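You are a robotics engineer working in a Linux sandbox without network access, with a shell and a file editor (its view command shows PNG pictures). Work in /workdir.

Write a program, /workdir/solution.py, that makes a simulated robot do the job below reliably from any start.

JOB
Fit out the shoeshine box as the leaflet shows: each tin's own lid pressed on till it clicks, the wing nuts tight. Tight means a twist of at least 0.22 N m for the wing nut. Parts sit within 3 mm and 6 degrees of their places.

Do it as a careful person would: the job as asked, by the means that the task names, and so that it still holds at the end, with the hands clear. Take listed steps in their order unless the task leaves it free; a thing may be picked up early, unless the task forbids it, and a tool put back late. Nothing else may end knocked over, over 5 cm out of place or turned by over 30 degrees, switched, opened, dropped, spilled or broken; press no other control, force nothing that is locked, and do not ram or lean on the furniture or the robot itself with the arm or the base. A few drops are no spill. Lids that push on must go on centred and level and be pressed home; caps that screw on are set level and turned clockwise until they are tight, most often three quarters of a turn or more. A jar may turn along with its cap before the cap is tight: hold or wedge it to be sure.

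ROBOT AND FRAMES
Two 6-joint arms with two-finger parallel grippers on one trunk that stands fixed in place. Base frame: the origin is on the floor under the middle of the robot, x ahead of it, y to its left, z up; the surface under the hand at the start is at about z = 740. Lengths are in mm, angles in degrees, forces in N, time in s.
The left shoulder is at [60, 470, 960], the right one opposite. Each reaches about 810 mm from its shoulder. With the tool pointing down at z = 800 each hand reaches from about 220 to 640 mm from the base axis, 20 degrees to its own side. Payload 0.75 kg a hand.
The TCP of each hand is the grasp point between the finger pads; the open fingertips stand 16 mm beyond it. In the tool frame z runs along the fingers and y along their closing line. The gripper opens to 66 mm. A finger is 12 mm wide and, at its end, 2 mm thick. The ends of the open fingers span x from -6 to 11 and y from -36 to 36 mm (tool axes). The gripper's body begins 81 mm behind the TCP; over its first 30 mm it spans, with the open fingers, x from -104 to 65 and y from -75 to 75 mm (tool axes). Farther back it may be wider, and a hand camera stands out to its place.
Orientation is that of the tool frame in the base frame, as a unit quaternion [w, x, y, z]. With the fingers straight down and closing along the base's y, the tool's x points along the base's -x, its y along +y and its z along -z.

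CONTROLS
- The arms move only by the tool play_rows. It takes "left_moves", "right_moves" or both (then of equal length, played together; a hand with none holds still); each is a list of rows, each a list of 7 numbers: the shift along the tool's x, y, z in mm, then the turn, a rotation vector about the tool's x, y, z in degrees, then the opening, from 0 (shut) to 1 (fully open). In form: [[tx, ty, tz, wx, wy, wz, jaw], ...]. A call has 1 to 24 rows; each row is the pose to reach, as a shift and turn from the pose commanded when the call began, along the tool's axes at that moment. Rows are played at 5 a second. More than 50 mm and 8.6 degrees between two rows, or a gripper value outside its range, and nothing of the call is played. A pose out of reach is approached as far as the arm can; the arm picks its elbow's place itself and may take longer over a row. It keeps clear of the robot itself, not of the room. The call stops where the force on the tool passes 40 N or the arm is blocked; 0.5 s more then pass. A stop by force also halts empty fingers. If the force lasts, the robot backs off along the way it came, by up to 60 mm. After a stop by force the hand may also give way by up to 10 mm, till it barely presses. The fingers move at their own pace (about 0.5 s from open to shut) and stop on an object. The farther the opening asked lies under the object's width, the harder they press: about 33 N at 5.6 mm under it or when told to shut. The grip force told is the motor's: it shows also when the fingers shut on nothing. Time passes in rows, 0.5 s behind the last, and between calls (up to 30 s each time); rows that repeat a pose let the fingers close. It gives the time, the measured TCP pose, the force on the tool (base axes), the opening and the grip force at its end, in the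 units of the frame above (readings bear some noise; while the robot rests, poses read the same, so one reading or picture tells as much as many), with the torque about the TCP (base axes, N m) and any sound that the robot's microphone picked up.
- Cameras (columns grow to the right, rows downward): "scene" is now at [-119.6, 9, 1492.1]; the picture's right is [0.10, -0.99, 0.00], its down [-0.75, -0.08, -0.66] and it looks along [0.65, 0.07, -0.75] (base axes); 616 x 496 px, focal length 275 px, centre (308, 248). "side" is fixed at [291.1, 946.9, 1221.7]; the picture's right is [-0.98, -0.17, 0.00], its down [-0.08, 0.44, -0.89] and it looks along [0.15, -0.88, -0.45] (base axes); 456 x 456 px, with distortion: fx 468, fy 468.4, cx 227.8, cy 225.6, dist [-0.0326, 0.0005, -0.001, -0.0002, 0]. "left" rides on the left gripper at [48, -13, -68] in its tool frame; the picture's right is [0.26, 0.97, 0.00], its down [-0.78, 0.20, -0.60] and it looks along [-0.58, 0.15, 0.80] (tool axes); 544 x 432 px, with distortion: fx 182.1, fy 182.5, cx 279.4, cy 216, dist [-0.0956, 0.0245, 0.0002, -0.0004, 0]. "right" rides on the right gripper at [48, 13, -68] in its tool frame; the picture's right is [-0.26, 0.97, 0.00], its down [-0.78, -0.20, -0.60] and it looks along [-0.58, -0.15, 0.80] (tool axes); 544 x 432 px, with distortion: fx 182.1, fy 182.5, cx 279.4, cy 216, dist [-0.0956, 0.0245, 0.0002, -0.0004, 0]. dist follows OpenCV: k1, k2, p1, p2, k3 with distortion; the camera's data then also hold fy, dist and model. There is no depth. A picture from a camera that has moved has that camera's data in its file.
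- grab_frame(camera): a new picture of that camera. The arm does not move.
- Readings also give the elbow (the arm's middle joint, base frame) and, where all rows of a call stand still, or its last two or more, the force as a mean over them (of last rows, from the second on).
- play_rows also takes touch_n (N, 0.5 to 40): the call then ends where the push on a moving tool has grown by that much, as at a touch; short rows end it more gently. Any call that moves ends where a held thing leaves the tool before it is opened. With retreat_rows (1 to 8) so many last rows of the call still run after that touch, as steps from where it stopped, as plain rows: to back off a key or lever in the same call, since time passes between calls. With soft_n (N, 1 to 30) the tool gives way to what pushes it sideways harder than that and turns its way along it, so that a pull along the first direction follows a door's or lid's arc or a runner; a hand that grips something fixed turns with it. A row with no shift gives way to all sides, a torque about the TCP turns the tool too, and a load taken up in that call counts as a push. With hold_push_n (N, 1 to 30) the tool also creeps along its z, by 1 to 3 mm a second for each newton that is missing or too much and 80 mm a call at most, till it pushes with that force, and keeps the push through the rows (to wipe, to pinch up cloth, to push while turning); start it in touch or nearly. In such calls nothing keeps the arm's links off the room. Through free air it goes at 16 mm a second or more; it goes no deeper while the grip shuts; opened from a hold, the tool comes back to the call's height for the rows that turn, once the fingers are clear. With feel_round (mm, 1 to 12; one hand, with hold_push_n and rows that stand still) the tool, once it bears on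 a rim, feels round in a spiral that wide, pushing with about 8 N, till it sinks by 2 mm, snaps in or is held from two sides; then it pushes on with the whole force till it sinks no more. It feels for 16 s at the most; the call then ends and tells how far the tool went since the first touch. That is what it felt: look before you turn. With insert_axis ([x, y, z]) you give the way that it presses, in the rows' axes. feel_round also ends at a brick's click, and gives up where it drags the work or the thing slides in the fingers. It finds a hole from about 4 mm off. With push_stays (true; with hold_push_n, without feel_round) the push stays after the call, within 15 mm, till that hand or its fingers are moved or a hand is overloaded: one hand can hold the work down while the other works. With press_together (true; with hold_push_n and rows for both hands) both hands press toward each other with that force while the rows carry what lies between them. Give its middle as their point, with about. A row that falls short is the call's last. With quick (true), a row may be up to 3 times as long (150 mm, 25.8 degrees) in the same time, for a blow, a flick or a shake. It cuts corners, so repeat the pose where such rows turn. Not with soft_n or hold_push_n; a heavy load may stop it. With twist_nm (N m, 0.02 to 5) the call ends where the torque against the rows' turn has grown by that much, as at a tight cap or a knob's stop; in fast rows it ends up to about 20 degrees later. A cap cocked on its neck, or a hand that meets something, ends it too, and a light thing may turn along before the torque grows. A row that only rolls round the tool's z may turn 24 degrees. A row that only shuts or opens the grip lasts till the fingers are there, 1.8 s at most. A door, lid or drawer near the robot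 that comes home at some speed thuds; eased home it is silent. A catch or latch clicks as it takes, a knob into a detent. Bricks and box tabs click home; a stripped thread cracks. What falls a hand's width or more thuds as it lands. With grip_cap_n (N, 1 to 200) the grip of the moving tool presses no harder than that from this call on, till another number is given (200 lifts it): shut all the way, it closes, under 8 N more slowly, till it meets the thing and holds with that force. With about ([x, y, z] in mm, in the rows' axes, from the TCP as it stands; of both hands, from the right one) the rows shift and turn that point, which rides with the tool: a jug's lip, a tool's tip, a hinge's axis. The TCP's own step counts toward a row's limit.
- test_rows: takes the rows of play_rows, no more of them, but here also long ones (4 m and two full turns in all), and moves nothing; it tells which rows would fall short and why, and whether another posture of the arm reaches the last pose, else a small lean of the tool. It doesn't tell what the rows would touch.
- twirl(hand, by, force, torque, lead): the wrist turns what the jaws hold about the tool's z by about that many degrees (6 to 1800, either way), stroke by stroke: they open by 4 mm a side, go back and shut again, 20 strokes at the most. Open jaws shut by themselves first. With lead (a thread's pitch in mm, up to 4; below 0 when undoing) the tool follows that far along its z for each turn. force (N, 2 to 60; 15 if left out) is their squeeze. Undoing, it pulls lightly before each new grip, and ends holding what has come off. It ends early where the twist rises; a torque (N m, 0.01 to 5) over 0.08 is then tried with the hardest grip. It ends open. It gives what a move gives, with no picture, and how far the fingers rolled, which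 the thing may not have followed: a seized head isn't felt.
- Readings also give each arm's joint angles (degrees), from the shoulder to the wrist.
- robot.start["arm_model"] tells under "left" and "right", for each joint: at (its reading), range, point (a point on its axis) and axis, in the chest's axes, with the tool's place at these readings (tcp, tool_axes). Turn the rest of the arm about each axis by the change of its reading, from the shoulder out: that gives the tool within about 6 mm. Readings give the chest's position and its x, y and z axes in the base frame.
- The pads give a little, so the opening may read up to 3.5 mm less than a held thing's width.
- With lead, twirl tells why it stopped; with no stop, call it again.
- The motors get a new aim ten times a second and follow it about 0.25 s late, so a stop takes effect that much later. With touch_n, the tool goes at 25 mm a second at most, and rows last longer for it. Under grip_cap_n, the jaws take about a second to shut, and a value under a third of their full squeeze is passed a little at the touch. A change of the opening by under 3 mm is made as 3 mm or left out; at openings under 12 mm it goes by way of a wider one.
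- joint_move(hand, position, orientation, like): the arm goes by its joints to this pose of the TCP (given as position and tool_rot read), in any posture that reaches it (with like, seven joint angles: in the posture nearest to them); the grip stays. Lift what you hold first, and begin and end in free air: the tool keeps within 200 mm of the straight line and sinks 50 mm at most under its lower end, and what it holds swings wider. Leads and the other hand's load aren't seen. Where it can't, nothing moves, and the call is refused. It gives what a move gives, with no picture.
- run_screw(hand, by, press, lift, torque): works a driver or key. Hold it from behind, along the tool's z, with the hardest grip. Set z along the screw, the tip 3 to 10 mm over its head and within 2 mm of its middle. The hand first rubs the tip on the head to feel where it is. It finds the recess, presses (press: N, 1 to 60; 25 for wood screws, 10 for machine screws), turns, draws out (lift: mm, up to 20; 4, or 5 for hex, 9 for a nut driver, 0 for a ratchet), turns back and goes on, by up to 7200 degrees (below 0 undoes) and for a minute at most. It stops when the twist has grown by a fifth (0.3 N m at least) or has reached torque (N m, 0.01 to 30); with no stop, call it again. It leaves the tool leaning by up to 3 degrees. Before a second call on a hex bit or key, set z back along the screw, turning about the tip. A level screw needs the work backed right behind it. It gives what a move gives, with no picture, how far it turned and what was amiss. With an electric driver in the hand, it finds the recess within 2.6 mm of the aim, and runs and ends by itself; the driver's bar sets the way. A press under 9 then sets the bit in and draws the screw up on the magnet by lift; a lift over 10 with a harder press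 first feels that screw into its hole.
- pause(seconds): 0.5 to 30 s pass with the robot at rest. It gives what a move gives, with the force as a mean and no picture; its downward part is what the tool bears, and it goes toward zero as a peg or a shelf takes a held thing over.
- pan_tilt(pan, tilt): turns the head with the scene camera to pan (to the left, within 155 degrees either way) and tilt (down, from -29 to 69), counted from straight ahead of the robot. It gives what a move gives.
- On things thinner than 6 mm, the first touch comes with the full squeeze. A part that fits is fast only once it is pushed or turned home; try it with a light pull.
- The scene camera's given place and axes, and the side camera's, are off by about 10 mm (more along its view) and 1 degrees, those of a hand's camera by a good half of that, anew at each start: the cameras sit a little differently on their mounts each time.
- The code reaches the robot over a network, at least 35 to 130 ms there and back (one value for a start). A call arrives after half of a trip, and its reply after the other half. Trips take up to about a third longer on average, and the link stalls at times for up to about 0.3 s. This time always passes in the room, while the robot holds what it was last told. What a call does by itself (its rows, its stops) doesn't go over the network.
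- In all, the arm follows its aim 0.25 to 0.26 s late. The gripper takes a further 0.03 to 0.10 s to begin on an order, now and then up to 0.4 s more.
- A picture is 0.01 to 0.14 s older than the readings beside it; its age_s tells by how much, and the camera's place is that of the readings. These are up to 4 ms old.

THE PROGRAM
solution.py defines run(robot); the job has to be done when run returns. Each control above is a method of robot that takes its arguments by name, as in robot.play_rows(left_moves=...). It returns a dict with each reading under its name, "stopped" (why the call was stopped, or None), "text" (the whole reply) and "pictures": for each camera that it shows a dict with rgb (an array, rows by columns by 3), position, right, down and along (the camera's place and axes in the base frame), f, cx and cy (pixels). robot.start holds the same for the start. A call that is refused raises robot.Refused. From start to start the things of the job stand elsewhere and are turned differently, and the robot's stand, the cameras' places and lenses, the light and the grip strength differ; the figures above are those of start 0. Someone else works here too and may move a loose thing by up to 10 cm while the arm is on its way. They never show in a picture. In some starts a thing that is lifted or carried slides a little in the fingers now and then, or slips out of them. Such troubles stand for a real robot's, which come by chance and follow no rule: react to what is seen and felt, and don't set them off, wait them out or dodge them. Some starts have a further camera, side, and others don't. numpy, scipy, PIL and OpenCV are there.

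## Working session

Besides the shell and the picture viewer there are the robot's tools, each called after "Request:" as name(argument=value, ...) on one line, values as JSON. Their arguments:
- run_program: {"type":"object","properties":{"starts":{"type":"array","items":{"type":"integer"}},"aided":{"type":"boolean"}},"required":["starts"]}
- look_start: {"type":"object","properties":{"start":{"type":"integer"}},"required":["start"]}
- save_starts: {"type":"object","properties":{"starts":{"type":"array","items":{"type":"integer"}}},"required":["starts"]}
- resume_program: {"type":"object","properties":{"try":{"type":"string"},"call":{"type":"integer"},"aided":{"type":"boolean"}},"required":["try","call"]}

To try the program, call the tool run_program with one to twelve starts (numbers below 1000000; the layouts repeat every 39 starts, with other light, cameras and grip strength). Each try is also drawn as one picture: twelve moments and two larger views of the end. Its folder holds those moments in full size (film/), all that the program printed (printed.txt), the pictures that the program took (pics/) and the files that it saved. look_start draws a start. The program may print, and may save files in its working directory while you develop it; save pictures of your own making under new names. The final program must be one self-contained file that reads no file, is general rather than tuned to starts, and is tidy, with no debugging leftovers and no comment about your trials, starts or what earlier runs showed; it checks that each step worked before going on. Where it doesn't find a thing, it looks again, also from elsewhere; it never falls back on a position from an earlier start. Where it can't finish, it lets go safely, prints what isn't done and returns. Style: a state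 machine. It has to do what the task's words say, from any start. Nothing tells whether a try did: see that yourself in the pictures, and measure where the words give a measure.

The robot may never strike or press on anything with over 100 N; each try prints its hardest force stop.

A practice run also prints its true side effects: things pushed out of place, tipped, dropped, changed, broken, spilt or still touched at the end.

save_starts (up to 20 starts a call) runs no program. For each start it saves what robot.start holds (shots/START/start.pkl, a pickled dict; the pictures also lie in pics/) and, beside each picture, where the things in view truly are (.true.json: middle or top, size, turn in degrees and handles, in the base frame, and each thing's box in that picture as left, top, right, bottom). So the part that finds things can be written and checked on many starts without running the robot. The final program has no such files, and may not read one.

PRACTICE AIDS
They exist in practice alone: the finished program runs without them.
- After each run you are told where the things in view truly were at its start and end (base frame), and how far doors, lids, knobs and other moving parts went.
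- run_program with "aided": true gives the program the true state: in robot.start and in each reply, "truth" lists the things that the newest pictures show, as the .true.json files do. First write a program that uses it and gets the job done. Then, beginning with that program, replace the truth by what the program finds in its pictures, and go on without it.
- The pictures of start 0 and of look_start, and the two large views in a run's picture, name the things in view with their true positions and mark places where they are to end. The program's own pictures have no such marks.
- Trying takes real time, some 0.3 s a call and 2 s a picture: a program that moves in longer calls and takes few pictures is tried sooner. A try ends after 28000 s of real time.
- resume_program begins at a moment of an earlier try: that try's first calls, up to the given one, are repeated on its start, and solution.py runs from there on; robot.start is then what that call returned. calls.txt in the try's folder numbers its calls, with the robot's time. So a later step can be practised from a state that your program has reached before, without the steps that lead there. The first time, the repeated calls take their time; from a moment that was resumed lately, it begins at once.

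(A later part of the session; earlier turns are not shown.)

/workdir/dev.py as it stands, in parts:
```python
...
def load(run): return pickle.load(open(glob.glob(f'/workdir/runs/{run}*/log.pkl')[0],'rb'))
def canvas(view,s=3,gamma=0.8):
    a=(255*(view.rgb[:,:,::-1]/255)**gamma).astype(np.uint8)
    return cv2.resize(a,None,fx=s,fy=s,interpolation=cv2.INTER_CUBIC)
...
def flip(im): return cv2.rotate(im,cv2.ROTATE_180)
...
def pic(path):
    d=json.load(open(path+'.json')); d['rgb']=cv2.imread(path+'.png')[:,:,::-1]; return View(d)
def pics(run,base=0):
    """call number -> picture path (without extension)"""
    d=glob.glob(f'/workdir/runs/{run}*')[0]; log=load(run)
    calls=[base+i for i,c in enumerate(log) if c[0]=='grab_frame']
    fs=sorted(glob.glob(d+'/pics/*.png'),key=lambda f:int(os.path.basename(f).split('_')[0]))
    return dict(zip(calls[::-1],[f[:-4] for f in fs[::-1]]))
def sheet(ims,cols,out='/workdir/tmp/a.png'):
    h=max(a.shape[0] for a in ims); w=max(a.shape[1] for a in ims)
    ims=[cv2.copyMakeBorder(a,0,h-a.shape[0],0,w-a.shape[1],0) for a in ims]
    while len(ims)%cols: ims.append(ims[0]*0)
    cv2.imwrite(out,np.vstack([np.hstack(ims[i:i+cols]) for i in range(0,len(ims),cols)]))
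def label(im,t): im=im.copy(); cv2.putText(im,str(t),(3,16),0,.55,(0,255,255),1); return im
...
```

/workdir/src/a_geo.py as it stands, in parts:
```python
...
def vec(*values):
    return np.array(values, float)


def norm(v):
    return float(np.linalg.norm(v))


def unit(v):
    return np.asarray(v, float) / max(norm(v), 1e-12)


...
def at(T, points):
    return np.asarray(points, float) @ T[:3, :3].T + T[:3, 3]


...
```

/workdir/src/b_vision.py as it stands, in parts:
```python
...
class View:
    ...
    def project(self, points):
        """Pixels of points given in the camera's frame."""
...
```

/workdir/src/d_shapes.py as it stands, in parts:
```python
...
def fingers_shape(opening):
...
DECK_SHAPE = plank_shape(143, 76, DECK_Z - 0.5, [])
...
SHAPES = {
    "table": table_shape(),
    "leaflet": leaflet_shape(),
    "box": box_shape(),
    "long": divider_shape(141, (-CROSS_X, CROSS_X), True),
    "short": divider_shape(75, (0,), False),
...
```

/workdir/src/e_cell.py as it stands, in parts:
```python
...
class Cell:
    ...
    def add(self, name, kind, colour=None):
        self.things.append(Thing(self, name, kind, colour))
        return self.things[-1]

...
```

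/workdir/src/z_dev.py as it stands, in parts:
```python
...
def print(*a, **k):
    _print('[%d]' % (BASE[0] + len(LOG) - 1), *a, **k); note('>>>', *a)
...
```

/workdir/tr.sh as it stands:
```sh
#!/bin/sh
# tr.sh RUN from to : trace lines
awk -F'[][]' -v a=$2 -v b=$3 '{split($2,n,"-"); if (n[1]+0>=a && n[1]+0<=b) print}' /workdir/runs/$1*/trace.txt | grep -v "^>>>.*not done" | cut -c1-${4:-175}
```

```bash
cd /workdir && ./tr.sh 033_start36 340 378; grep -n "bottle" runs/033_start*/trace.txt | grep "==" | cut -c1-200; cat src/d_shapes.py
```

```text
[348]    !! play_rows None ['heard: snap']
[351]   look box 0.80/223 d (0.2 0.0 0.0 -0.0 0.0 0.0)  w0.0
[351]   verify lid ['0.80/223', '0.79/99', '0.82/98W'] d (-0.3 0.8 -0.3 -0.1 0.0 0.0)
== [351-351] t542 cpu0 CHECK -> LOOK_OVER 
== [351-354] t550 cpu0 LOOK_OVER -> PLAN 
== [354-354] t550 cpu0 PLAN -> APPROACH blue-capped bottle at (606.5 313.4 740.0) -> box left cost 0.2 lean 10 drop 0
[356]   look bottle 0.64/54 d (-0.6 0.2 0.0 -0.0 -0.0 -0.0)  w48.3
== [354-356] t555 cpu0 APPROACH -> PICK 
[358]   look bottle 0.59/58 d (-0.1 0.0 0.0 -0.0 -0.0 -0.0)  w48.3
[362]   look bottle 0.57/62 d (-1.2 0.0 -1.0 -0.9 1.6 -0.0)  w25.9
== [356-362] t561 cpu0 PICK -> INSERT 
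[364]   look box 0.81/268 bottle 0.65/60W d (-0.3 -0.5 6.1 0.2 -1.1 0.0) seat (-2.0 0.8 52.8) tilt 1.6 w25.9
[366]   look box 0.82/224 bottle 0.68/59 d (0.2 0.1 0.6 0.1 -0.2 -0.0) seat (-0.7 0.0 18.8) tilt 0.2 w25.9
[368]   look box 0.79/202 bottle 0.64/59 d (0.3 -0.0 0.3 -0.0 -0.3 -0.0) seat (-1.3 0.1 9.2) tilt 0.4 w25.9
[376]    !! play_rows None ['the left tool went since the first touch: [-1.6, 1.7, -0.3]']
[377]   look box 0.76/201 bottle 0.58/57 d (0.1 0.4 0.3 0.3 0.1 -0.0) seat (0.4 -0.1 4.8) tilt 1.8 w25.9
== [362-398] t645 cpu4 INSERT -> RECOVER (471.1 95.2 751.5) true in box (-95.3 39.7 5.0) tilt 1
runs/033_start29/trace.txt:168:== [344-344] t532 cpu0 PLAN -> APPROACH blue-capped bottle at (671.6 320.5 740.0) -> box left cost 1.1 lean 20 drop 0
runs/033_start29/trace.txt:221:== [463-463] t667 cpu0 PLAN -> APPROACH red-capped bottle at (588.6 340.6 740.0) -> box left cost 2.0 lean 30 drop 0
runs/033_start29/trace.txt:238:== [494-494] t707 cpu0 PLAN -> APPROACH red-capped bottle at (486.6 -38.5 747.7) -> box left cost 2.0 lean 30 drop 0
runs/033_start36/trace.txt:171:== [354-354] t550 cpu0 PLAN -> APPROACH blue-capped bottle at (606.5 313.4 740.0) -> box left cost 0.2 lean 10 drop 0
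runs/033_start36/trace.txt:214:== [453-453] t767 cpu0 PLAN -> APPROACH blue-capped bottle at (591.0 314.4 740.0) -> box left cost 0.1 lean 5 drop 0
runs/033_start36/trace.txt:257:== [555-555] t975 cpu0 PLAN -> APPROACH blue-capped bottle at (591.5 317.4 740.0) -> box left cost 0.1 lean 5 drop 0
runs/033_start40/trace.txt:195:== [388-388] t596 cpu0 PLAN -> APPROACH blue-capped bottle at (442.3 528.3 740.0) -> box left cost 0.0 lean 0 drop 0
runs/033_start40/trace.txt:240:== [478-478] t702 cpu0 PLAN -> APPROACH red-capped bottle at (479.5 369.4 740.0) -> box left cost 2.5 lean 35 drop 0


# ---------------------------------------------------------------- the things and the gripper (mm)

TABLE_Z, TABLE_HALF = 740.0, vec(360, 625)
DECK_Z, POCKET_Z, WALL_Z, GABLE_Z, STUD_Z = 12.0, 5.0, 43.7, 121.7, 149.6
STUD_X, ROW_Y, POCKET_X, CROSS_X, DAUBER_X = 148.0, 39.0, 95.0, 47.0, 21.0
PEG_LENGTH, BAR_HEIGHT = 12.0, 16.0
ROUND_KINDS = ("tin", "lid", "bottle", "dauber")


def box_shape():
    """Origin under its middle, x along it, the tins' row and the label toward -y."""
    s = Shape()
    x_out, x_in, y_out, y_in, y_top, y_foot = 153.0, 143.15, 85.8, 76.1, 25.7, 75.8
    s.outline([(-x_out, -y_out, 0), (x_out, -y_out, 0), (x_out, y_out, 0), (-x_out, y_out, 0)])
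    s.outline([(-x_in, -y_in, DECK_Z), (x_in, -y_in, DECK_Z), (x_in, y_in, DECK_Z), (-x_in, y_in, DECK_Z)])
    s.solid(corners((-x_in, x_in), (-y_in, y_in), (0, POCKET_Z - 0.5)))
    for a in (-1, 1):
        s.solid(corners((-x_out, x_out), (a * y_out, a * y_in), (0, WALL_Z)))
        s.line((-x_out, a * y_out, WALL_Z), (x_out, a * y_out, WALL_Z))
        s.line((-x_in, a * y_in, WALL_Z), (x_in, a * y_in, WALL_Z))
        faces = (a * x_out, a * x_in)
        s.solid(np.vstack([corners(faces, (-y_foot, y_foot), (0, WALL_Z)), corners(faces, (-y_top, y_top), [GABLE_Z])]))
        s.outline(corners(faces, (-y_top, y_top), [GABLE_Z])[[0, 1, 3, 2]])
        s.cone(2.9, GABLE_Z, 2.9, STUD_Z, (a * STUD_X, 0))
        s.ring(2.9, STUD_Z, (a * STUD_X, 0))
        s.well(19.9, DECK_Z, POCKET_Z, (a * POCKET_X, ROW_Y))
        s.well(6.0, DECK_Z, POCKET_Z, (a * DAUBER_X, ROW_Y))
        for b in (-1, 1):
            s.line((a * x_out, b * y_out, 0), (a * x_out, b * y_out, WALL_Z))
            s.line((a * x_in, b * y_in, DECK_Z), (a * x_in, b * y_in, WALL_Z))
            s.line((a * x_out, b * y_out, WALL_Z), (a * x_out, b * y_foot, WALL_Z))
            s.block((a * x_in, a * (x_in - 9)), (b * 2.5, b * 8.5), (DECK_Z, WALL_Z), foot=0)
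            for x in faces:
                s.line((x, b * y_foot, WALL_Z), (x, b * y_top, GABLE_Z))
            for c in (-1, 1):
                s.block(a * CROSS_X + c * vec(2.5, 8.5), (b * y_in, b * (y_in - 6)), (DECK_Z, WALL_Z), foot=0)
    for x in (-POCKET_X, 0, POCKET_X):
        s.well(28.3, DECK_Z, POCKET_Z, (x, -ROW_Y))
    return s.done()


def divider_shape(half, notches, notches_up):
    s = Shape()
    whole, notched = (0, 36) if notches_up else (36, 0)
    cuts = [-half] + [x + side for x in notches for side in (-2.5, 2.5)] + [half]
    s.solid(corners((-half, half), (-2, 2), (whole, 18)))
    for xs in zip(cuts[::2], cuts[1::2]):
        s.solid(corners(xs, (-2, 2), (18, notched)))
    for y in (-2.05, 2.05):
        s.line((-half, y, whole), (half, y, whole))
        for a, b in zip(cuts[::2], cuts[1::2]):
            s.line((a + 2, y, notched), (b - 2, y, notched))
        for x in (-half, half):
            s.line((x, y, 0), (x, y, 36))
        for x in cuts[1:-1]:
            s.line((x, y, 18), (x, y, 18 + (notched - 18) * 0.85), spacing=5)
        for x in notches:
            s.line((x - 2.5, y, 18), (x + 2.5, y, 18))
    for x in (-half, half):
        s.line((x, -2, 36), (x, 2, 36), 2)
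    return s.done()


def tin_shape():
    s = Shape()
    s.cone(27.2, 0, 27.2, 22)
    s.ring(27.2, 0)
    s.ring(27.3, 13.5, weight=0.5)
    s.well(26.8, 22, 18.8)
    return s.done()


def lid_shape():
    s = Shape()
    s.cone(28.7, 0, 28.7, 9.2)
    s.cone(28.7, 9.2, 27.6, 10.2, weight=0)
    for radius, z, weight in ((29.1, 0, 1), (28.7, 9.2, 0.5), (27.6, 10.2, 0.5)):
        s.ring(radius, z, weight=weight)
    s.ring(24.8, 10.4, weight=2, drawn=True)
    return s.done()


def bottle_shape():
    s = Shape()
    s.cone(19, 0, 19, 54)
    s.cone(19, 54, 13, 65)
    s.cone(14, 65, 13, 88)
    for radius, z, weight in ((18.5, 0, 0.5), (19, 12, 1), (19, 45, 1), (19, 54, 0.5), (14, 65, 1), (13, 88, 0.5)):
        s.ring(radius, z, weight=weight)
    return s.done()


def dauber_shape():
    s = Shape()
    s.cone(5.4, 0, 5.4, 57)
    s.cone(10.4, 57, 10.4, 68.3)
    s.cone(10.4, 68.3, 12.6, 84)
    for radius, z, weight in ((5.4, 0, 1), (10.4, 57, 0.5), (10.4, 68.3, 1), (12.6, 84, 1)):
        s.ring(radius, z, weight=weight)
    return s.done()


def nut_shape():
    s = Shape()
    s.cone(8.8, 0, 7.15, 11)
    s.ring(8.8, 0)
    s.ring(7.15, 11)
    s.ring(3.2, 11, weight=2)
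    wing = [(8.4, 0.6), (14.2, 6.0), (18.0, 15.0), (15.1, 19.4), (9.6, 19.0), (6.5, 11.0)]
    for a in (-1, 1):
        s.solid([(a * x, y, z) for x, z in wing for y in (-1.56, 1.56)])
        for y in (-1.56, 1.56):
            for (x0, z0), (x1, z1) in zip(wing, wing[1:]):
                s.line((a * x0, y, z0), (a * x1, y, z1), spacing=3)
    return s.done(5)


def plank_shape(half_length, half_width, height, holes):
    s = Shape()
    s.block((-half_length, half_length), (-half_width, half_width), (0, height))
    for x, radius in holes:
        s.ring(radius, height, (x, 0), 2)
    return s.done()


def rounded(half_length, half_width, radius, z):
    rim = circle(radius, z, count=16) @ rz(11.25).T
    return rim + np.sign(rim) * vec(half_length - radius, half_width - radius, 0)


def pad_shape():
    """Origin at the height of its pegs' ends."""
    s = Shape()
    s.solid(np.vstack([rounded(75, 28, 13, PEG_LENGTH), rounded(75, 28, 13, 21)]))
    s.solid(np.vstack([rounded(74, 27.3, 12, 21), rounded(74, 27.3, 12, 24.5)]))
    s.outline(rounded(75, 28, 13, PEG_LENGTH))
    s.outline(rounded(74, 27.3, 12, 24.5))
    for x in (-45, 45):
        s.cone(3.5, 0, 3.5, PEG_LENGTH, (x, 0))
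    return s.done()


def rack_shape():
    s = Shape()
    s.block((-75, 75), (-61.7, 61.7), (0, 6), sides=0)
    for xs in ((-60, -40), (40, 60)):
        for ys in ((-61.7, -45), (-39, -3), (3, 39), (45, 61.7)):
            s.block(xs, ys, (6, 18), foot=0.5)
    return s.done()


def table_shape():
    """The edges of its top, and the room beside and behind it, which the arms keep out of."""
    s = Shape()
    top = corners((-TABLE_HALF[0], TABLE_HALF[0]), (-TABLE_HALF[1], TABLE_HALF[1]), [0])
    s.outline(top[[0, 1, 3, 2]], spacing=30)
    s.line(top[0] - 30 * EZ, top[1] - 30 * EZ, spacing=30)
    s.solid(np.vstack([top - 25 * EZ, top - 30 * EZ]))
    for side in (-1, 1):
        s.solid(corners((-600, 500), side * (TABLE_HALF[1] + vec(70, 200)), (0, 700)))
    s.solid(corners((TABLE_HALF[0], 500), (-700, 700), (0, 700)))
    return s.done(400)


def leaflet_shape():
    """Origin under the middle of its lower edge; it leans back along x."""
    s = Shape()
    sheet = at(pose((0, 0, 4), ry(30)), corners((0, 3), (-210, 210), (0, 297)))
    s.solid(sheet)
    s.outline(sheet[[0, 1, 3, 2]], spacing=20)
    return s.done(20)


def finger_edges(opening):
    """The fingers' edges and screw holes in the tool frame, to find the hand camera's place on its mount."""
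    s = Shape()
    for side in (-1, 1):
        def on(x, z, out=0.0):
            return vec(x, side * (opening / 2 + 0.1 * (16 - z) + out), z)
        for a, b in ((on(-2.5, 16.1), on(7.4, 16.1)), (on(-2.5, 16.1), on(-26.2, -49.6)),
                     (on(1.26, -1.45), on(-18.25, -55.5)), (on(1.26, -1.45), on(9.5, -43.1)),
                     (on(-18.25, -55.5), on(10.4, -55.6)), (on(7.4, 16.1, 2.0), on(16.8, -31.6, 18.5))):
            s.line(a, b, spacing=4)
        s.line(on(7.4, 16.1), on(18.4, -39.3), 0.5, 4)
        for x in (-12.8, -0.8, 11.2):
            for c, d, _ in circle(1.0, 0, count=8):
                s.rows.append(np.r_[on(x + c, -61.9) + EZ * d, -0.4 * d, 0, 0.4 * c, 1, 0])
        s.solid([on(-2.3, 16.1, 0.1), on(7.2, 16.1, 0.1), on(7.2, 16.1, 0.5), on(18.1, -39.3, 0.1),
                 on(16.3, -31.6, 17.5), on(15.4, -39.3, 0.1)])
        for profile, inner in ((((18.4, -39.6), (26.4, -47.6), (26.4, -54.6), (20.4, -59.6), (16.4, -51.6)), 0.2),
                               (((19.4, -57.6), (19.4, -81.6), (-16.6, -81.6), (-16.6, -57.6)), 1.5)):
            s.solid([on(x, z, out) for x, z in profile for out in (inner, 21)])
    return s.done()


@functools.lru_cache(maxsize=None)
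def fingers_shape(opening):
    s = Shape()
    for side in (-1, 1):
        def level(xs, inner, outer, *zs):
            return corners(xs, side * (opening / 2 + vec(inner, outer)), zs)
        waist = level((-21.3, 17.8), 5.2, 24.8, -36)
        s.solid(np.vstack([level((-2.5, 7.4), 0, 2, 16), waist]))
        s.solid(np.vstack([waist, level((-26.5, 26.5), 6, 25.5, -48, -56), level((-19, 21), 7, 25, -80)]))
    return s.done(6)


def hand_shape():
    """The gripper without its fingers: rail, cameras and wrist."""
    s = Shape()
    s.solid(corners((-35, 27), (-75, 75), (-108, -79)))
    s.solid(corners((-104, -30), (-25, 25), (-130, -81)))
    s.solid(corners((33, 64), (-25, 25), (-88, -59)))
    s.solid(np.vstack([circle(48, -100, count=8), circle(48, -235, count=8)]))
    return s.done(14)


def trunk_shape():
    s = Shape()
    s.solid(corners((-200, 176), (-602, 602), (700, 833)))
    return s.done(60)


def link_shape(length, radius):
    s = Shape()
    s.solid(np.vstack([circle(radius, -radius, count=8), circle(radius, length + radius / 2, count=8)]))
    return s.done(25)


HAND_SHAPE, FOREARM_SHAPE, UPPER_ARM_SHAPE = hand_shape(), link_shape(FOREARM, 40), link_shape(UPPER_ARM, 50)
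DECK_SHAPE = plank_shape(143, 76, DECK_Z - 0.5, [])
TRUNK_SHAPE = trunk_shape()
SHAPES = {
    "table": table_shape(),
    "leaflet": leaflet_shape(),
    "box": box_shape(),
    "long": divider_shape(141, (-CROSS_X, CROSS_X), True),
    "short": divider_shape(75, (0,), False),
    "tin": tin_shape(),
    "lid": lid_shape(),
    "bottle": bottle_shape(),
    "dauber": dauber_shape(),
    "bar": plank_shape(166, 27, BAR_HEIGHT, ((-STUD_X, 3.5), (-45, 4), (45, 4), (STUD_X, 3.5))),
    "nut": nut_shape(),
    "pad": pad_shape(),
    "rack": rack_shape(),
    "rest": plank_shape(140.5, 36.4, 20, ()),
}
```

```bash
cd /workdir && cat tmp/ov.py; CROP=110 ./py tmp/ov.py 033_start36 "[358,362,364,366]" 2 3 bottle; cat src/b_vision.py
```

```text
from dev import *
# ov.py RUN "calls" cols scale [kinds] : red = prior, green = fit
run=sys.argv[1]; calls=eval(sys.argv[2]); cols=int(sys.argv[3]); s=float(sys.argv[4]); kinds=sys.argv[5].split(',') if len(sys.argv)>5 else None
base,items=pickle.load(open(glob.glob(f'/workdir/runs/{run}*/items.pkl')[0],'rb')); P=pics(run,base); ims=[]
for c in calls:
    v=pic(P[c]); im=canvas(v,s); box=None
    for it in items:
        if it['call']!=c or kinds is None or it['kind'] not in kinds: continue
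        sc=[(SHAPES[k],T,0.3) for k,T in it['others']]+([(fingers_shape(round(max(0,it['arm'][0]))),it['arm'][1],0.7)] if it['arm'] else [])
        if os.environ.get('PRIOR','1')=='1': draw(im,v,SHAPES[it['kind']],it['T0'],sc,(0,0,255))
        if it['T'] is not None: draw(im,v,SHAPES[it['kind']],it['T'],sc,(0,255,0))
        box=v.project(at(it['T0'],SHAPES[it['kind']].middle[None]))[0]
    w=int(os.environ.get('CROP',0))
    if w and box is not None:
        u,vv=(box*s).astype(int); h=int(w*s); im=np.pad(im,((h,h),(h,h),(0,0)))[max(vv,0):max(vv,0)+2*h,max(u,0):max(u,0)+2*h]
    if 'scene' not in P[c]: im=flip(im)
    ims.append(label(im,c))
sheet(ims,cols)
# ---------------------------------------------------------------- pictures and edge models


class View:
    """One picture with its lens and the camera's place as it was read."""

    def __init__(self, picture):
        self.rgb = np.asarray(picture["rgb"], np.float32)
        self.height, self.width = self.rgb.shape[:2]
        self.focal = vec(picture["f"], picture.get("fy", picture["f"]))
        self.centre = vec(picture["cx"], picture["cy"]) + PIXEL_ORIGIN
        self.dist = np.asarray(picture.get("dist", np.zeros(5)), float)
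        axes = np.column_stack([picture["right"], picture["down"], picture["along"]])
        self.read = pose(picture["position"], Rotation.from_matrix(axes).as_matrix())
        self.tone = cv2.GaussianBlur(self.rgb / 255, (0, 0), 0.6)

    def project(self, points):
        """Pixels of points given in the camera's frame."""
        points = np.asarray(points, float)
        depth = np.maximum(points[..., 2], 1e-3)
        x, y = np.clip(points[..., 0] / depth, -4, 4), np.clip(points[..., 1] / depth, -4, 4)
        k1, k2, p1, p2, k3 = self.dist
        r2 = x * x + y * y
        radial = 1 + r2 * (k1 + r2 * (k2 + r2 * k3))
        u = x * radial + 2 * p1 * x * y + p2 * (r2 + 2 * x * x)
        v = y * radial + p1 * (r2 + 2 * y * y) + 2 * p2 * x * y
        return np.stack([u, v], -1) * self.focal + self.centre

    def rays(self, pixels):
        """Directions, in the camera's frame, that pixels look along."""
        pixels = np.asarray(pixels, float)
        xy = (pixels - self.centre) / self.focal
        for _ in range(25):
            ray = np.concatenate([xy, np.ones_like(xy[..., :1])], -1)
            xy = xy + 0.6 * (pixels - self.project(ray)) / self.focal
        return np.concatenate([xy, np.ones_like(xy[..., :1])], -1)

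    def inside(self, pixels, margin=2.0):
        u, v = pixels[..., 0], pixels[..., 1]
        return (u > margin) & (v > margin) & (u < self.width - 1 - margin) & (v < self.height - 1 - margin)

    @staticmethod
    def sample(image, pixels):
        pixels = np.asarray(pixels, np.float32)
        grid = pixels.reshape(-1, pixels.shape[-2], 2)
        out = cv2.remap(image, grid[..., 0], grid[..., 1], cv2.INTER_LINEAR, borderMode=cv2.BORDER_REPLICATE)
        return out.reshape(pixels.shape[:-1] + image.shape[2:])


PIXEL_ORIGIN = -0.5


def circle(radius, z, centre=(0, 0), count=16):
    a = np.arange(count) * 2 * math.pi / count
    return np.column_stack([centre[0] + radius * np.cos(a), centre[1] + radius * np.sin(a), np.full(count, z)])


def corners(xs, ys, zs):
    return np.array([[x, y, z] for x in xs for y in ys for z in zs], float)


def hull_planes(points):
    planes = ConvexHull(points).equations
    return planes[np.unique(np.round(planes, 3) + 0.0, axis=0, return_index=True)[1]]


def hull_probes(points, spacing):
    """Points along the edges of a convex solid."""
    hull = ConvexHull(points)
    edges = np.unique(np.sort(hull.simplices[:, [0, 1, 1, 2, 2, 0]].reshape(-1, 2), axis=1), axis=0)
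    return np.vstack([np.linspace(points[a], points[b], 2 + int(norm(points[a] - points[b]) / spacing))
                      for a, b in edges])


class Shape:
    """A rigid thing: short pieces of its edges, and convex solids that hide what lies behind."""

    def __init__(self):
        self.rows, self.cones, self.solids, self.wells = [], [], [], []

    def line(self, a, b, weight=1.0, spacing=7.0):
        a, b = np.asarray(a, float), np.asarray(b, float)
        count = max(1, round(norm(b - a) / spacing))
        for k in range(count):
            self.rows.append(np.r_[a + (b - a) * (k + 0.5) / count, (b - a) * 0.4 / count, weight, 0])

    def outline(self, points, weight=1.0, spacing=7.0):
        for a, b in zip(points, np.roll(points, -1, axis=0)):
            self.line(a, b, weight, spacing)

    def ring(self, radius, z, centre=(0, 0), weight=1.0, drawn=False):
        """A round edge, or a thin line if it is drawn."""
        count = int(np.clip(round(radius * 1.3), 12, 36))
        for p in circle(radius, z, centre, count):
            tangent = vec(centre[1] - p[1], p[0] - centre[0], 0) * 0.7 * math.pi / count
            self.rows.append(np.r_[p, tangent, weight, drawn])

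    def well(self, radius, top, bottom, centre=(0, 0), weight=1.0):
        """A round hole: its rim, and the edge of its floor as far as the rim shows it."""
        self.ring(radius, top, centre, weight)
        first = len(self.rows)
        self.ring(radius, bottom, centre, weight)
        self.wells.append((first, len(self.rows), vec(*centre), radius, top))

    def solid(self, points):
        self.solids.append(np.asarray(points, float))

    def cone(self, r0, z0, r1, z1, centre=(0, 0), weight=1.0):
        self.solid(np.vstack([circle(r0, z0, centre), circle(r1, z1, centre)]))
        if weight:
            self.cones.append((vec(*centre), r0, z0, r1, z1, weight))

    def block(self, xs, ys, zs, top=1.0, sides=1.0, foot=1.0, spacing=7.0):
        self.solid(corners(xs, ys, zs))
        rim = [(xs[0], ys[0]), (xs[1], ys[0]), (xs[1], ys[1]), (xs[0], ys[1])]
        for z, weight in ((zs[1], top), (zs[0], foot)):
            if weight:
                self.outline([(x, y, z) for x, y in rim], weight, spacing)
        for x, y in rim if sides else []:
            self.line((x, y, zs[0]), (x, y, zs[1]), sides, spacing)

    def done(self, spacing=8.0):
        self.rows = np.array(self.rows).reshape(-1, 8)
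        planes = [hull_planes(s) for s in self.solids]
        self.starts = np.cumsum([0] + [len(p) for p in planes[:-1]])
        self.planes = np.vstack(planes)
        self.points = np.vstack(self.solids)
        self.probes = np.vstack([hull_probes(s, spacing) for s in self.solids])
        self.probes = self.probes[np.unique(np.rint(self.probes * 2.5 / spacing), axis=0, return_index=True)[1]]
        self.low, self.high = self.points.min(0), self.points.max(0)
        self.middle, self.radius = (self.low + self.high) / 2, norm(self.high - self.low) / 2
        return self

    def distance(self, points, enough):
        """The least distance of points (in the shape's frame) from its solids, up to enough."""
        points = points[((points > self.low - enough) & (points < self.high + enough)).all(1)]
        if not len(points):
            return enough
        over = np.maximum.reduceat(points @ self.planes[:, :3].T + self.planes[:, 3], self.starts, 1)
        return min(enough, float(over.min()))

    def hides(self, eye, points, grow=-0.25):
        """Which points lie behind or in this shape, seen from eye (both in its frame)."""
        near = (self.planes[:, :3] @ eye + self.planes[:, 3] - grow).astype(np.float32)
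        far = (points @ self.planes[:, :3].T + self.planes[:, 3] - grow).astype(np.float32)
        cross = near / np.where(np.abs(near - far) < 1e-6, 1e-6, near - far)
        enter = np.where(near > 0, np.where(far > 0, 2, cross), 0)
        leave = np.where((near <= 0) & (far > 0), cross, 1)
        return (np.maximum.reduceat(enter, self.starts, 1) < np.minimum.reduceat(leave, self.starts, 1)).any(1)

    def depths(self, eye, rays, grow):
        """How far each ray from eye runs till it meets this shape, in its own lengths."""
        slope = (rays @ self.planes[:, :3].T).astype(np.float32)
        cross = (grow - self.planes[:, :3] @ eye - self.planes[:, 3]).astype(np.float32) / (slope + 1e-9)
        enter = np.maximum.reduceat(np.where(slope < 0, cross, 0), self.starts, 1)
        leave = np.minimum.reduceat(np.where(slope < 0, np.inf, cross), self.starts, 1)
        return np.where(enter < leave, enter, np.inf).min(1)

    def pieces(self, eye):
        """Edge pieces (middle, half length, weight, drawn) seen from eye, and whether the shape itself shows them."""
        rows = [self.rows]
        for centre, r0, z0, r1, z1, weight in self.cones:
            off = eye[:2] - centre
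            at_eye = r0 + (r1 - r0) * (eye[2] - z0) / (z1 - z0)
            spread = math.acos(np.clip(at_eye / max(norm(off), 1e-6), -1, 1))
            count = max(1, round(abs(z1 - z0) / 5))
            share = (np.arange(count)[:, None] + 0.5) / count
            for side in (-1, 1):
                a = math.atan2(off[1], off[0]) + side * spread
                low, high = (np.r_[centre + r * vec(math.cos(a), math.sin(a)), z] for r, z in ((r0, z0), (r1, z1)))
                shown = weight * (abs(at_eye) < 0.9 * norm(off))
                rest = np.tile(np.r_[(high - low) * 0.4 / count, shown, 0], (count, 1))
                rows.append(np.hstack([low + (high - low) * share, rest]))
        rows = np.vstack(rows)
        points, shown = rows[:, :3].copy(), rows[:, 6] > 0
        for first, last, centre, radius, top in self.wells:
            p = points[first:last]
            p += (eye - p) * ((top - p[:, 2:]) / (eye[2] - p[:, 2:]))
            shown[first:last] &= np.linalg.norm(p[:, :2] - centre, axis=1) < radius - 1.0
        return rows, shown & ~self.hides(eye, points)


def gap_between(a, A, b, B, enough):
    """The clearance between shape a at pose A and shape b at pose B, up to enough."""
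    if norm(at(A, a.middle) - at(B, b.middle)) > a.radius + b.radius + enough:
        return enough
    T = inv(B) @ A
    return min(b.distance(at(T, a.probes), enough), a.distance(at(inv(T), b.probes), enough))


def seen_pieces(view, shape, T, screens=()):
    """The pieces of a shape at pose T (camera's frame) that no screen (shape, pose, margin) hides."""
    rows, shown = shape.pieces(inv(T)[:3, 3])
    points = at(T, rows[:, :3])
    shown &= (points[:, 2] > 12) & view.inside(view.project(points), 3)
    for screen, place, margin in screens:
        index = np.flatnonzero(shown)
        if len(index):
            back = inv(place)
            shown[index] = ~screen.hides(back[:3, 3], at(back, points[index]), margin)
    return rows[shown], np.flatnonzero(shown)


class Edges:
    """The picture's edges found across the pieces of a shape, and how the pieces move with its pose."""

    def __init__(self, view, rows, T, reach):
        middle, half = at(T, rows[:, :3]), rows[:, 3:6] @ T[:3, :3].T
        self.pixels = view.project(middle)
        along = (view.project(middle + half) - view.project(middle - half)) / 2
        length = np.maximum(np.linalg.norm(along, axis=1), 1e-6)
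        self.normals = along[:, ::-1] * vec(1, -1) / length[:, None]
        self.weights = rows[:, 6] * np.clip(length / 2 - rows[:, 7] / 2, 0, 1)
        self.slopes = np.column_stack([((view.project(middle + 0.01 * axis) - self.pixels) * self.normals).sum(1) / 0.01
                                       for axis in T[:3, :3].T])
        self.jacobian = np.hstack([self.slopes, np.cross(rows[:, :3], self.slopes) * math.pi / 180])
        offsets = np.arange(-reach - 1.5, reach + 1.6, 0.5)
        spots = self.pixels[:, None] + along[:, None] * np.linspace(-1, 1, 4)[:, None]
        profile = view.sample(view.tone, spots[:, :, None] + self.normals[:, None, None] * offsets[:, None]).mean(1)
        strength = np.linalg.norm(profile[:, 2:] - profile[:, :-2], axis=2)
        drawn = np.flatnonzero(rows[:, 7])
        wide = np.pad(profile[drawn], ((0, 0), (2, 2), (0, 0)), "edge")
        strength[drawn] = np.sqrt(np.maximum(((wide[:, 3:-3] - wide[:, :-6]) * (wide[:, 3:-3] - wide[:, 6:])).sum(2), 0))
        before, here, after = strength[:, :-2], strength[:, 1:-1], strength[:, 2:]
        peak = np.where((here > before) & (here >= after), here, 0)
        best = np.argsort(-peak, axis=1)[:, :int(np.clip(reach, 3, 9))]
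        fine = 0.25 * (after - before) / np.maximum(2 * here - before - after, 1e-6)
        self.offsets = np.take_along_axis(offsets[2:-2] + fine, best, 1)
        self.contrast = np.take_along_axis(peak / (profile[:, 2:-2].mean(2) + 0.1), best, 1)
        self.strength = self.contrast ** 2 / (self.contrast ** 2 + FAINT_EDGE ** 2)

    def support(self, moves, blur):
        """How well the pieces lie on edges after each of these small motions."""
        grid = np.arange(-60, 60.01, 0.5)
        table = (self.strength[:, :, None] * np.exp(-0.5 * ((grid - self.offsets[:, :, None]) / blur) ** 2)).max(1)
        index = np.clip(np.rint(moves @ self.jacobian.T * 2).astype(np.int32) + 120, 0, 240)
        return table.astype(np.float32)[np.arange(len(table)), index] @ self.weights

    def nearest(self, move, blur):
        """For each piece the offset of the edge it belongs to, and the trust in that."""
        like = self.strength * np.exp(-0.5 * ((self.offsets - (self.jacobian @ move)[:, None]) / blur) ** 2)
        total = like.sum(1) + 1e-9
        return (like * self.offsets).sum(1) / total, np.minimum(like.max(1) * 1.0, 1.0)


FAINT_EDGE = 0.035
EDGE_NOISE = 0.7
RANDOM = np.random.default_rng(0)


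class Fit:
    """A shape's pose in a camera's frame, what the picture tells about it, and the share of edges found."""

    def __init__(self, T, information, gradient, score, amount):
        self.T, self.information, self.gradient, self.score, self.amount = T, information, gradient, score, amount


def search_moves(edges, spread, start, reach):
    """Draw motions from the prior and narrow down on the few that lay the pieces on edges best."""
    root = np.linalg.cholesky(spread)
    values, axes = np.linalg.eigh((edges.jacobian @ root).T @ (edges.jacobian @ root) / len(edges.weights))
    visible = np.sqrt(np.maximum(values, 1e-9))
    draws = RANDOM.normal(size=(4000, 6)) * np.minimum(1.2, visible)
    blur = max(1.0, reach / 6)
    while True:
        merit = edges.support(start + draws @ (root @ axes).T, blur) / edges.weights.sum()
        merit = merit - 0.004 * (draws ** 2).sum(1)
        kept = draws[np.argsort(-merit)[:60]]
        if blur <= 0.9:
            break
        jitter = np.minimum(0.5 * blur / visible, 0.4 * np.minimum(1, visible))
        draws = np.vstack([kept, np.repeat(kept, 25, 0) + RANDOM.normal(size=(1500, 6)) * jitter])
        blur *= 0.7
    return start + root @ axes @ kept[0]


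def settle_shape(view, shape, T, T0, prior, screens):
    """Draw a shape from T onto the nearest edges."""
    for blurs in ((2.0, 1.5, 1.2), (1.2, 1.0, 0.8), (0.8, 0.7, 0.7)):
        rows = seen_pieces(view, shape, T, screens)[0]
        if len(rows) < 6:
            return None
        edges, move, off = Edges(view, rows, T, 5), np.zeros(6), unstep(inv(T0) @ T)
        for blur in blurs:
            offset, trust = edges.nearest(move, blur)
            weighted = edges.jacobian * (trust * edges.weights / EDGE_NOISE ** 2)[:, None]
            information, gradient = weighted.T @ edges.jacobian, weighted.T @ offset
            move = np.linalg.solve(information + prior, gradient - prior @ off)
        T = T @ step(move)
    amount = float(edges.weights.sum()) + 1e-6
    return Fit(T, information, gradient - information @ move, float(trust @ edges.weights) / amount, amount)


def fit_shape(view, shape, T0, spread, screens=(), good=0.7):
    """Lay a shape on the picture's edges, from the pose T0 with the covariance spread (shape's frame)."""
    T, prior, best = T0, np.linalg.inv(spread), None
    for _ in range(3):
        rows = seen_pieces(view, shape, T, screens)[0]
        if len(rows) < 6:
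            break
        rows = rows[np.sort(RANDOM.permutation(len(rows))[:300])]
        slopes = Edges(view, rows, T, 1).jacobian
        typical = np.percentile(np.sqrt(((slopes @ spread) * slopes).sum(1)), 80)
        if typical > 1.0:
            reach = min(45, math.ceil(3 * typical) + 2)
            T = T @ step(search_moves(Edges(view, rows, T, reach), spread, -unstep(inv(T0) @ T), reach))
        fit = settle_shape(view, shape, T, T0, prior, screens)
        if fit and (best is None or fit.score > best.score):
            best = fit
        if not fit or best.score > good or typical < 4.0:
            break
        T = fit.T
    return best
```

View /workdir/tmp/a.png

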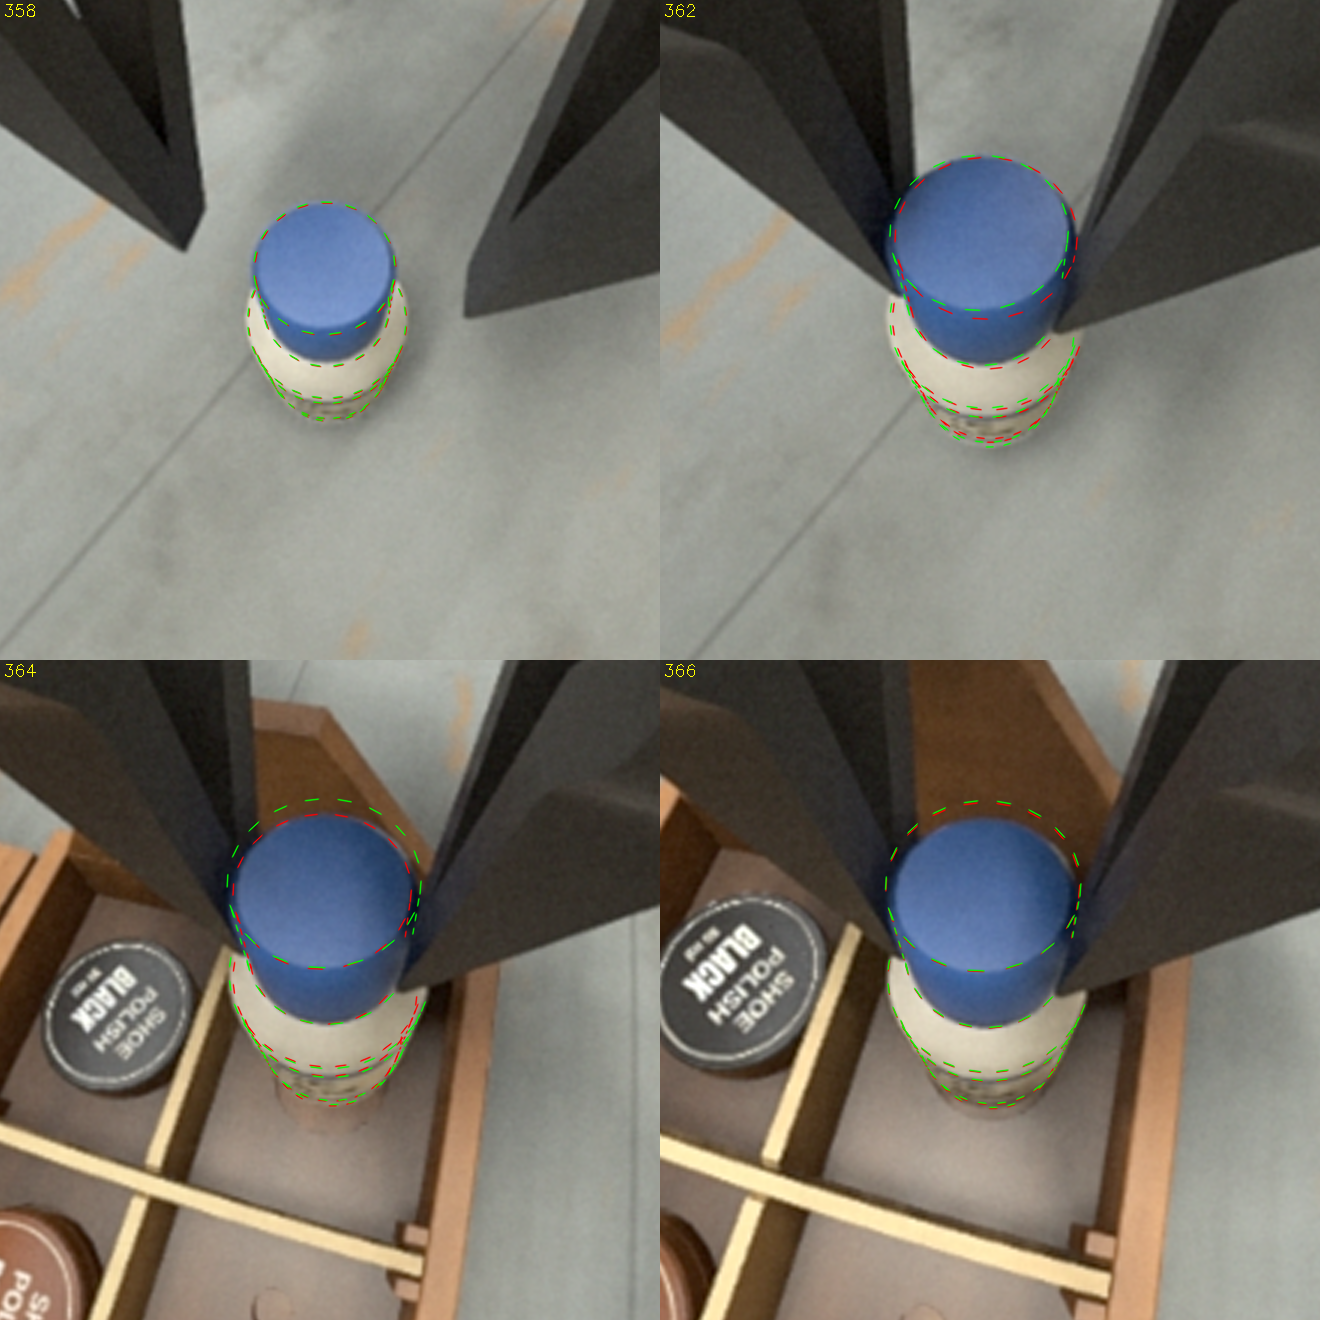

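```bash
cd /workdir && cat dev.py; ls runs | tail -20
```

```text
import glob,pickle,sys,os,json,time
for _f in sorted(glob.glob(os.environ.get('SRC','/workdir/src')+'/[a-y]_*.py')): exec(compile(open(_f).read(),_f,'exec'))
sys.path.insert(0,'/workdir/tmp')
from mont import mont
np.set_printoptions(precision=2,suppress=True,linewidth=190)
def rp(o,h):
    q=o[h+'_tool_rot']; return pose(o[h+'_position'],Rotation.from_quat([q[1],q[2],q[3],q[0]]).as_matrix())
def load(run): return pickle.load(open(glob.glob(f'/workdir/runs/{run}*/log.pkl')[0],'rb'))
def canvas(view,s=3,gamma=0.8):
    a=(255*(view.rgb[:,:,::-1]/255)**gamma).astype(np.uint8)
    return cv2.resize(a,None,fx=s,fy=s,interpolation=cv2.INTER_CUBIC)
def draw(im,view,shape,T,screens=(),col=(0,255,0)):
    s=im.shape[1]/view.width
    rows=seen_pieces(view,shape,T,screens)[0]
    a=view.project(at(T,rows[:,:3]-rows[:,3:6]*.6)); b=view.project(at(T,rows[:,:3]+rows[:,3:6]*.6))
    for p,q in zip(a,b): cv2.line(im,tuple(np.rint(((p+.5)*s-.5)*16).astype(int)),tuple(np.rint(((q+.5)*s-.5)*16).astype(int)),col,1,cv2.LINE_AA,4)
    return im
def flip(im): return cv2.rotate(im,cv2.ROTATE_180)
def adj(T):
    R=T[:3,:3]; A=np.zeros((6,6)); A[:3,:3]=R; A[3:,3:]=R; A[:3,3:]=skew(T[:3,3])@R*math.pi/180; return A
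def refine(build,P,free,items,iters=6,verbose=True,blurs=(1.5,1.2,1.0,0.8,0.7,0.7)):
    """items: list of dict(view,T,screens[,spread]); refines params P[free] and poses jointly"""
    for it in range(iters):
        cache={}
        def shapes(kw):
            key=tuple(kw.items())
            if key not in cache: cache[key]=(build(**P,**kw),[build(**{**P,n:P[n]+0.003},**kw) for n in free])
            return cache[key]
        n=len(free); H=np.eye(n)/3.0**2; g=np.zeros(n); keep=[]; tot=0; cnt=0
        for I in items:
            v,T=I['view'],I['T']; shape,alt=shapes(I.get('kw',{}))
            rows,idx=seen_pieces(v,shape,T,I.get('screens',()))
            if len(rows)<6: keep.append(None); continue
            e=Edges(v,rows,T,4); eye=inv(T)[:3,3]
            base=shape.pieces(eye)[0]
            Jp=[]
            for a in alt:
                r2=a.pieces(eye)[0] if len(a.cones) else a.rows
                Jp.append(((r2[idx,:3]-rows[:,:3])/0.003*e.slopes).sum(1) if len(r2)==len(base) else np.zeros(len(rows)))
            Jp=np.array(Jp).T.reshape(len(rows),n)
            off,tr=e.nearest(np.zeros(6),blurs[min(it,len(blurs)-1)]); w=tr*e.weights/0.7**2
            A=(e.jacobian*w[:,None]).T@e.jacobian+np.linalg.inv(I.get('spread',np.eye(6)*25)); B=(e.jacobian*w[:,None]).T@Jp; b=(e.jacobian*w[:,None]).T@off
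            if 'T0' in I: b=b-np.linalg.inv(I['spread'])@unstep(inv(I['T0'])@T)
            Ai=np.linalg.inv(A); H+=(Jp*w[:,None]).T@Jp-B.T@Ai@B; g+=(Jp*w[:,None]).T@off-B.T@Ai@b; keep.append((Ai,B,b))
            tot+=tr@e.weights; cnt+=e.weights.sum()
        d=np.linalg.solve(H,g)*1.3
        for k,nm in enumerate(free): P[nm]+=d[k]
        for I,K in zip(items,keep):
            if K: I['T']=I['T']@step(K[0]@(K[2]-K[1]@d))
    sd=np.sqrt(np.diag(np.linalg.inv(H)))
    if verbose: print('score %.3f'%(tot/cnt),' '.join(f'{n}={P[n]:.2f}({s:.2f})' for n,s in zip(free,sd)))
    return P
def pic(path):
    d=json.load(open(path+'.json')); d['rgb']=cv2.imread(path+'.png')[:,:,::-1]; return View(d)
def pics(run,base=0):
    """call number -> picture path (without extension)"""
    d=glob.glob(f'/workdir/runs/{run}*')[0]; log=load(run)
    calls=[base+i for i,c in enumerate(log) if c[0]=='grab_frame']
    fs=sorted(glob.glob(d+'/pics/*.png'),key=lambda f:int(os.path.basename(f).split('_')[0]))
    return dict(zip(calls[::-1],[f[:-4] for f in fs[::-1]]))
def sheet(ims,cols,out='/workdir/tmp/a.png'):
    h=max(a.shape[0] for a in ims); w=max(a.shape[1] for a in ims)
    ims=[cv2.copyMakeBorder(a,0,h-a.shape[0],0,w-a.shape[1],0) for a in ims]
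    while len(ims)%cols: ims.append(ims[0]*0)
    cv2.imwrite(out,np.vstack([np.hstack(ims[i:i+cols]) for i in range(0,len(ims),cols)]))
def label(im,t): im=im.copy(); cv2.putText(im,str(t),(3,16),0,.55,(0,255,255),1); return im
class _U(pickle.Unpickler):
    def persistent_load(s, i): return None if i=='robot' else State[i[6:]] if i.startswith('state') else globals()[i[6:]] if i.startswith('class') else SHAPES[i[6:]]
def ck(run,n): return _U(open(glob.glob(f'/workdir/runs/{run}*/ck_{n:04d}.pkl')[0],'rb')).load()
026_start93
026_start96
026_start98
026_start99
027_start36
028_start29
028_start36
028_start40
028_start45
029_start36
030_start36
031_start36
032_start29
032_start36
032_start40
032_start45
033_start29
033_start36
033_start40
033_start45
```

```bash
cd /workdir && cat > tmp/it.py <<'E'
from dev import *
def items_of(runs,kind,held=None):
    out=[]
    for run in runs:
        f=glob.glob(f'/workdir/runs/{run}/items.pkl')
        for p in f:
            r=p.split('/')[-2]
            base,items=pickle.load(open(p,'rb')); P=pics(r,base)
            for it in items:
                if it['kind']==kind and it['arm'] and it['call'] in P and (held is None or it['held']==held):
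                    sc=[(SHAPES[k],T,0.3) for k,T in it['others']]+[(fingers_shape(round(max(0,it['arm'][0]))),it['arm'][1],0.7)]
                    sc+=[(DECK_SHAPE,T,0.3) for k,T in it['others'] if k=='box']
                    out.append(dict(it,run=r,path=P[it['call']],screens=sc))
    return out
def crop(v,im,T,shape,w,s):
    u,vv=(v.project(at(T,shape.middle[None]))[0]*s).astype(int); h=int(w*s)
    return flip(np.pad(im,((h,h),(h,h),(0,0)))[max(vv,0):max(vv,0)+2*h,max(u,0):max(u,0)+2*h])
E
cat > tmp/b1.py <<'E'
from tmp.it import *
its=[i for i in items_of(['033*','032*'],'bottle') if i['T'] is not None and norm(i['T'][:3,3])<330]
print(len(its),sum(i['held'] for i in its))
# side views: largest angle between axis and ray
def ang(i): 
    r=unit(at(i['T'],vec(0,0,60))); return math.degrees(math.acos(abs(r@i['T'][:3,2])))
its.sort(key=lambda i:-ang(i)+norm(i['T'][:3,3])/8)
ims=[];seen=set()
for i in its:
    if (i['run'],i['name'],i['held']) in seen: continue
    seen.add((i['run'],i['name'],i['held'])); v=pic(i['path']); im=canvas(v,5)
    ims.append(label(crop(v,im,i['T'],SHAPES['bottle'],45,5),'%s %d %.0f'%(i['run'][-7:],i['call'],ang(i))))
sheet(ims[:9],3)
E
./py tmp/b1.py
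```

```text
105 74
```

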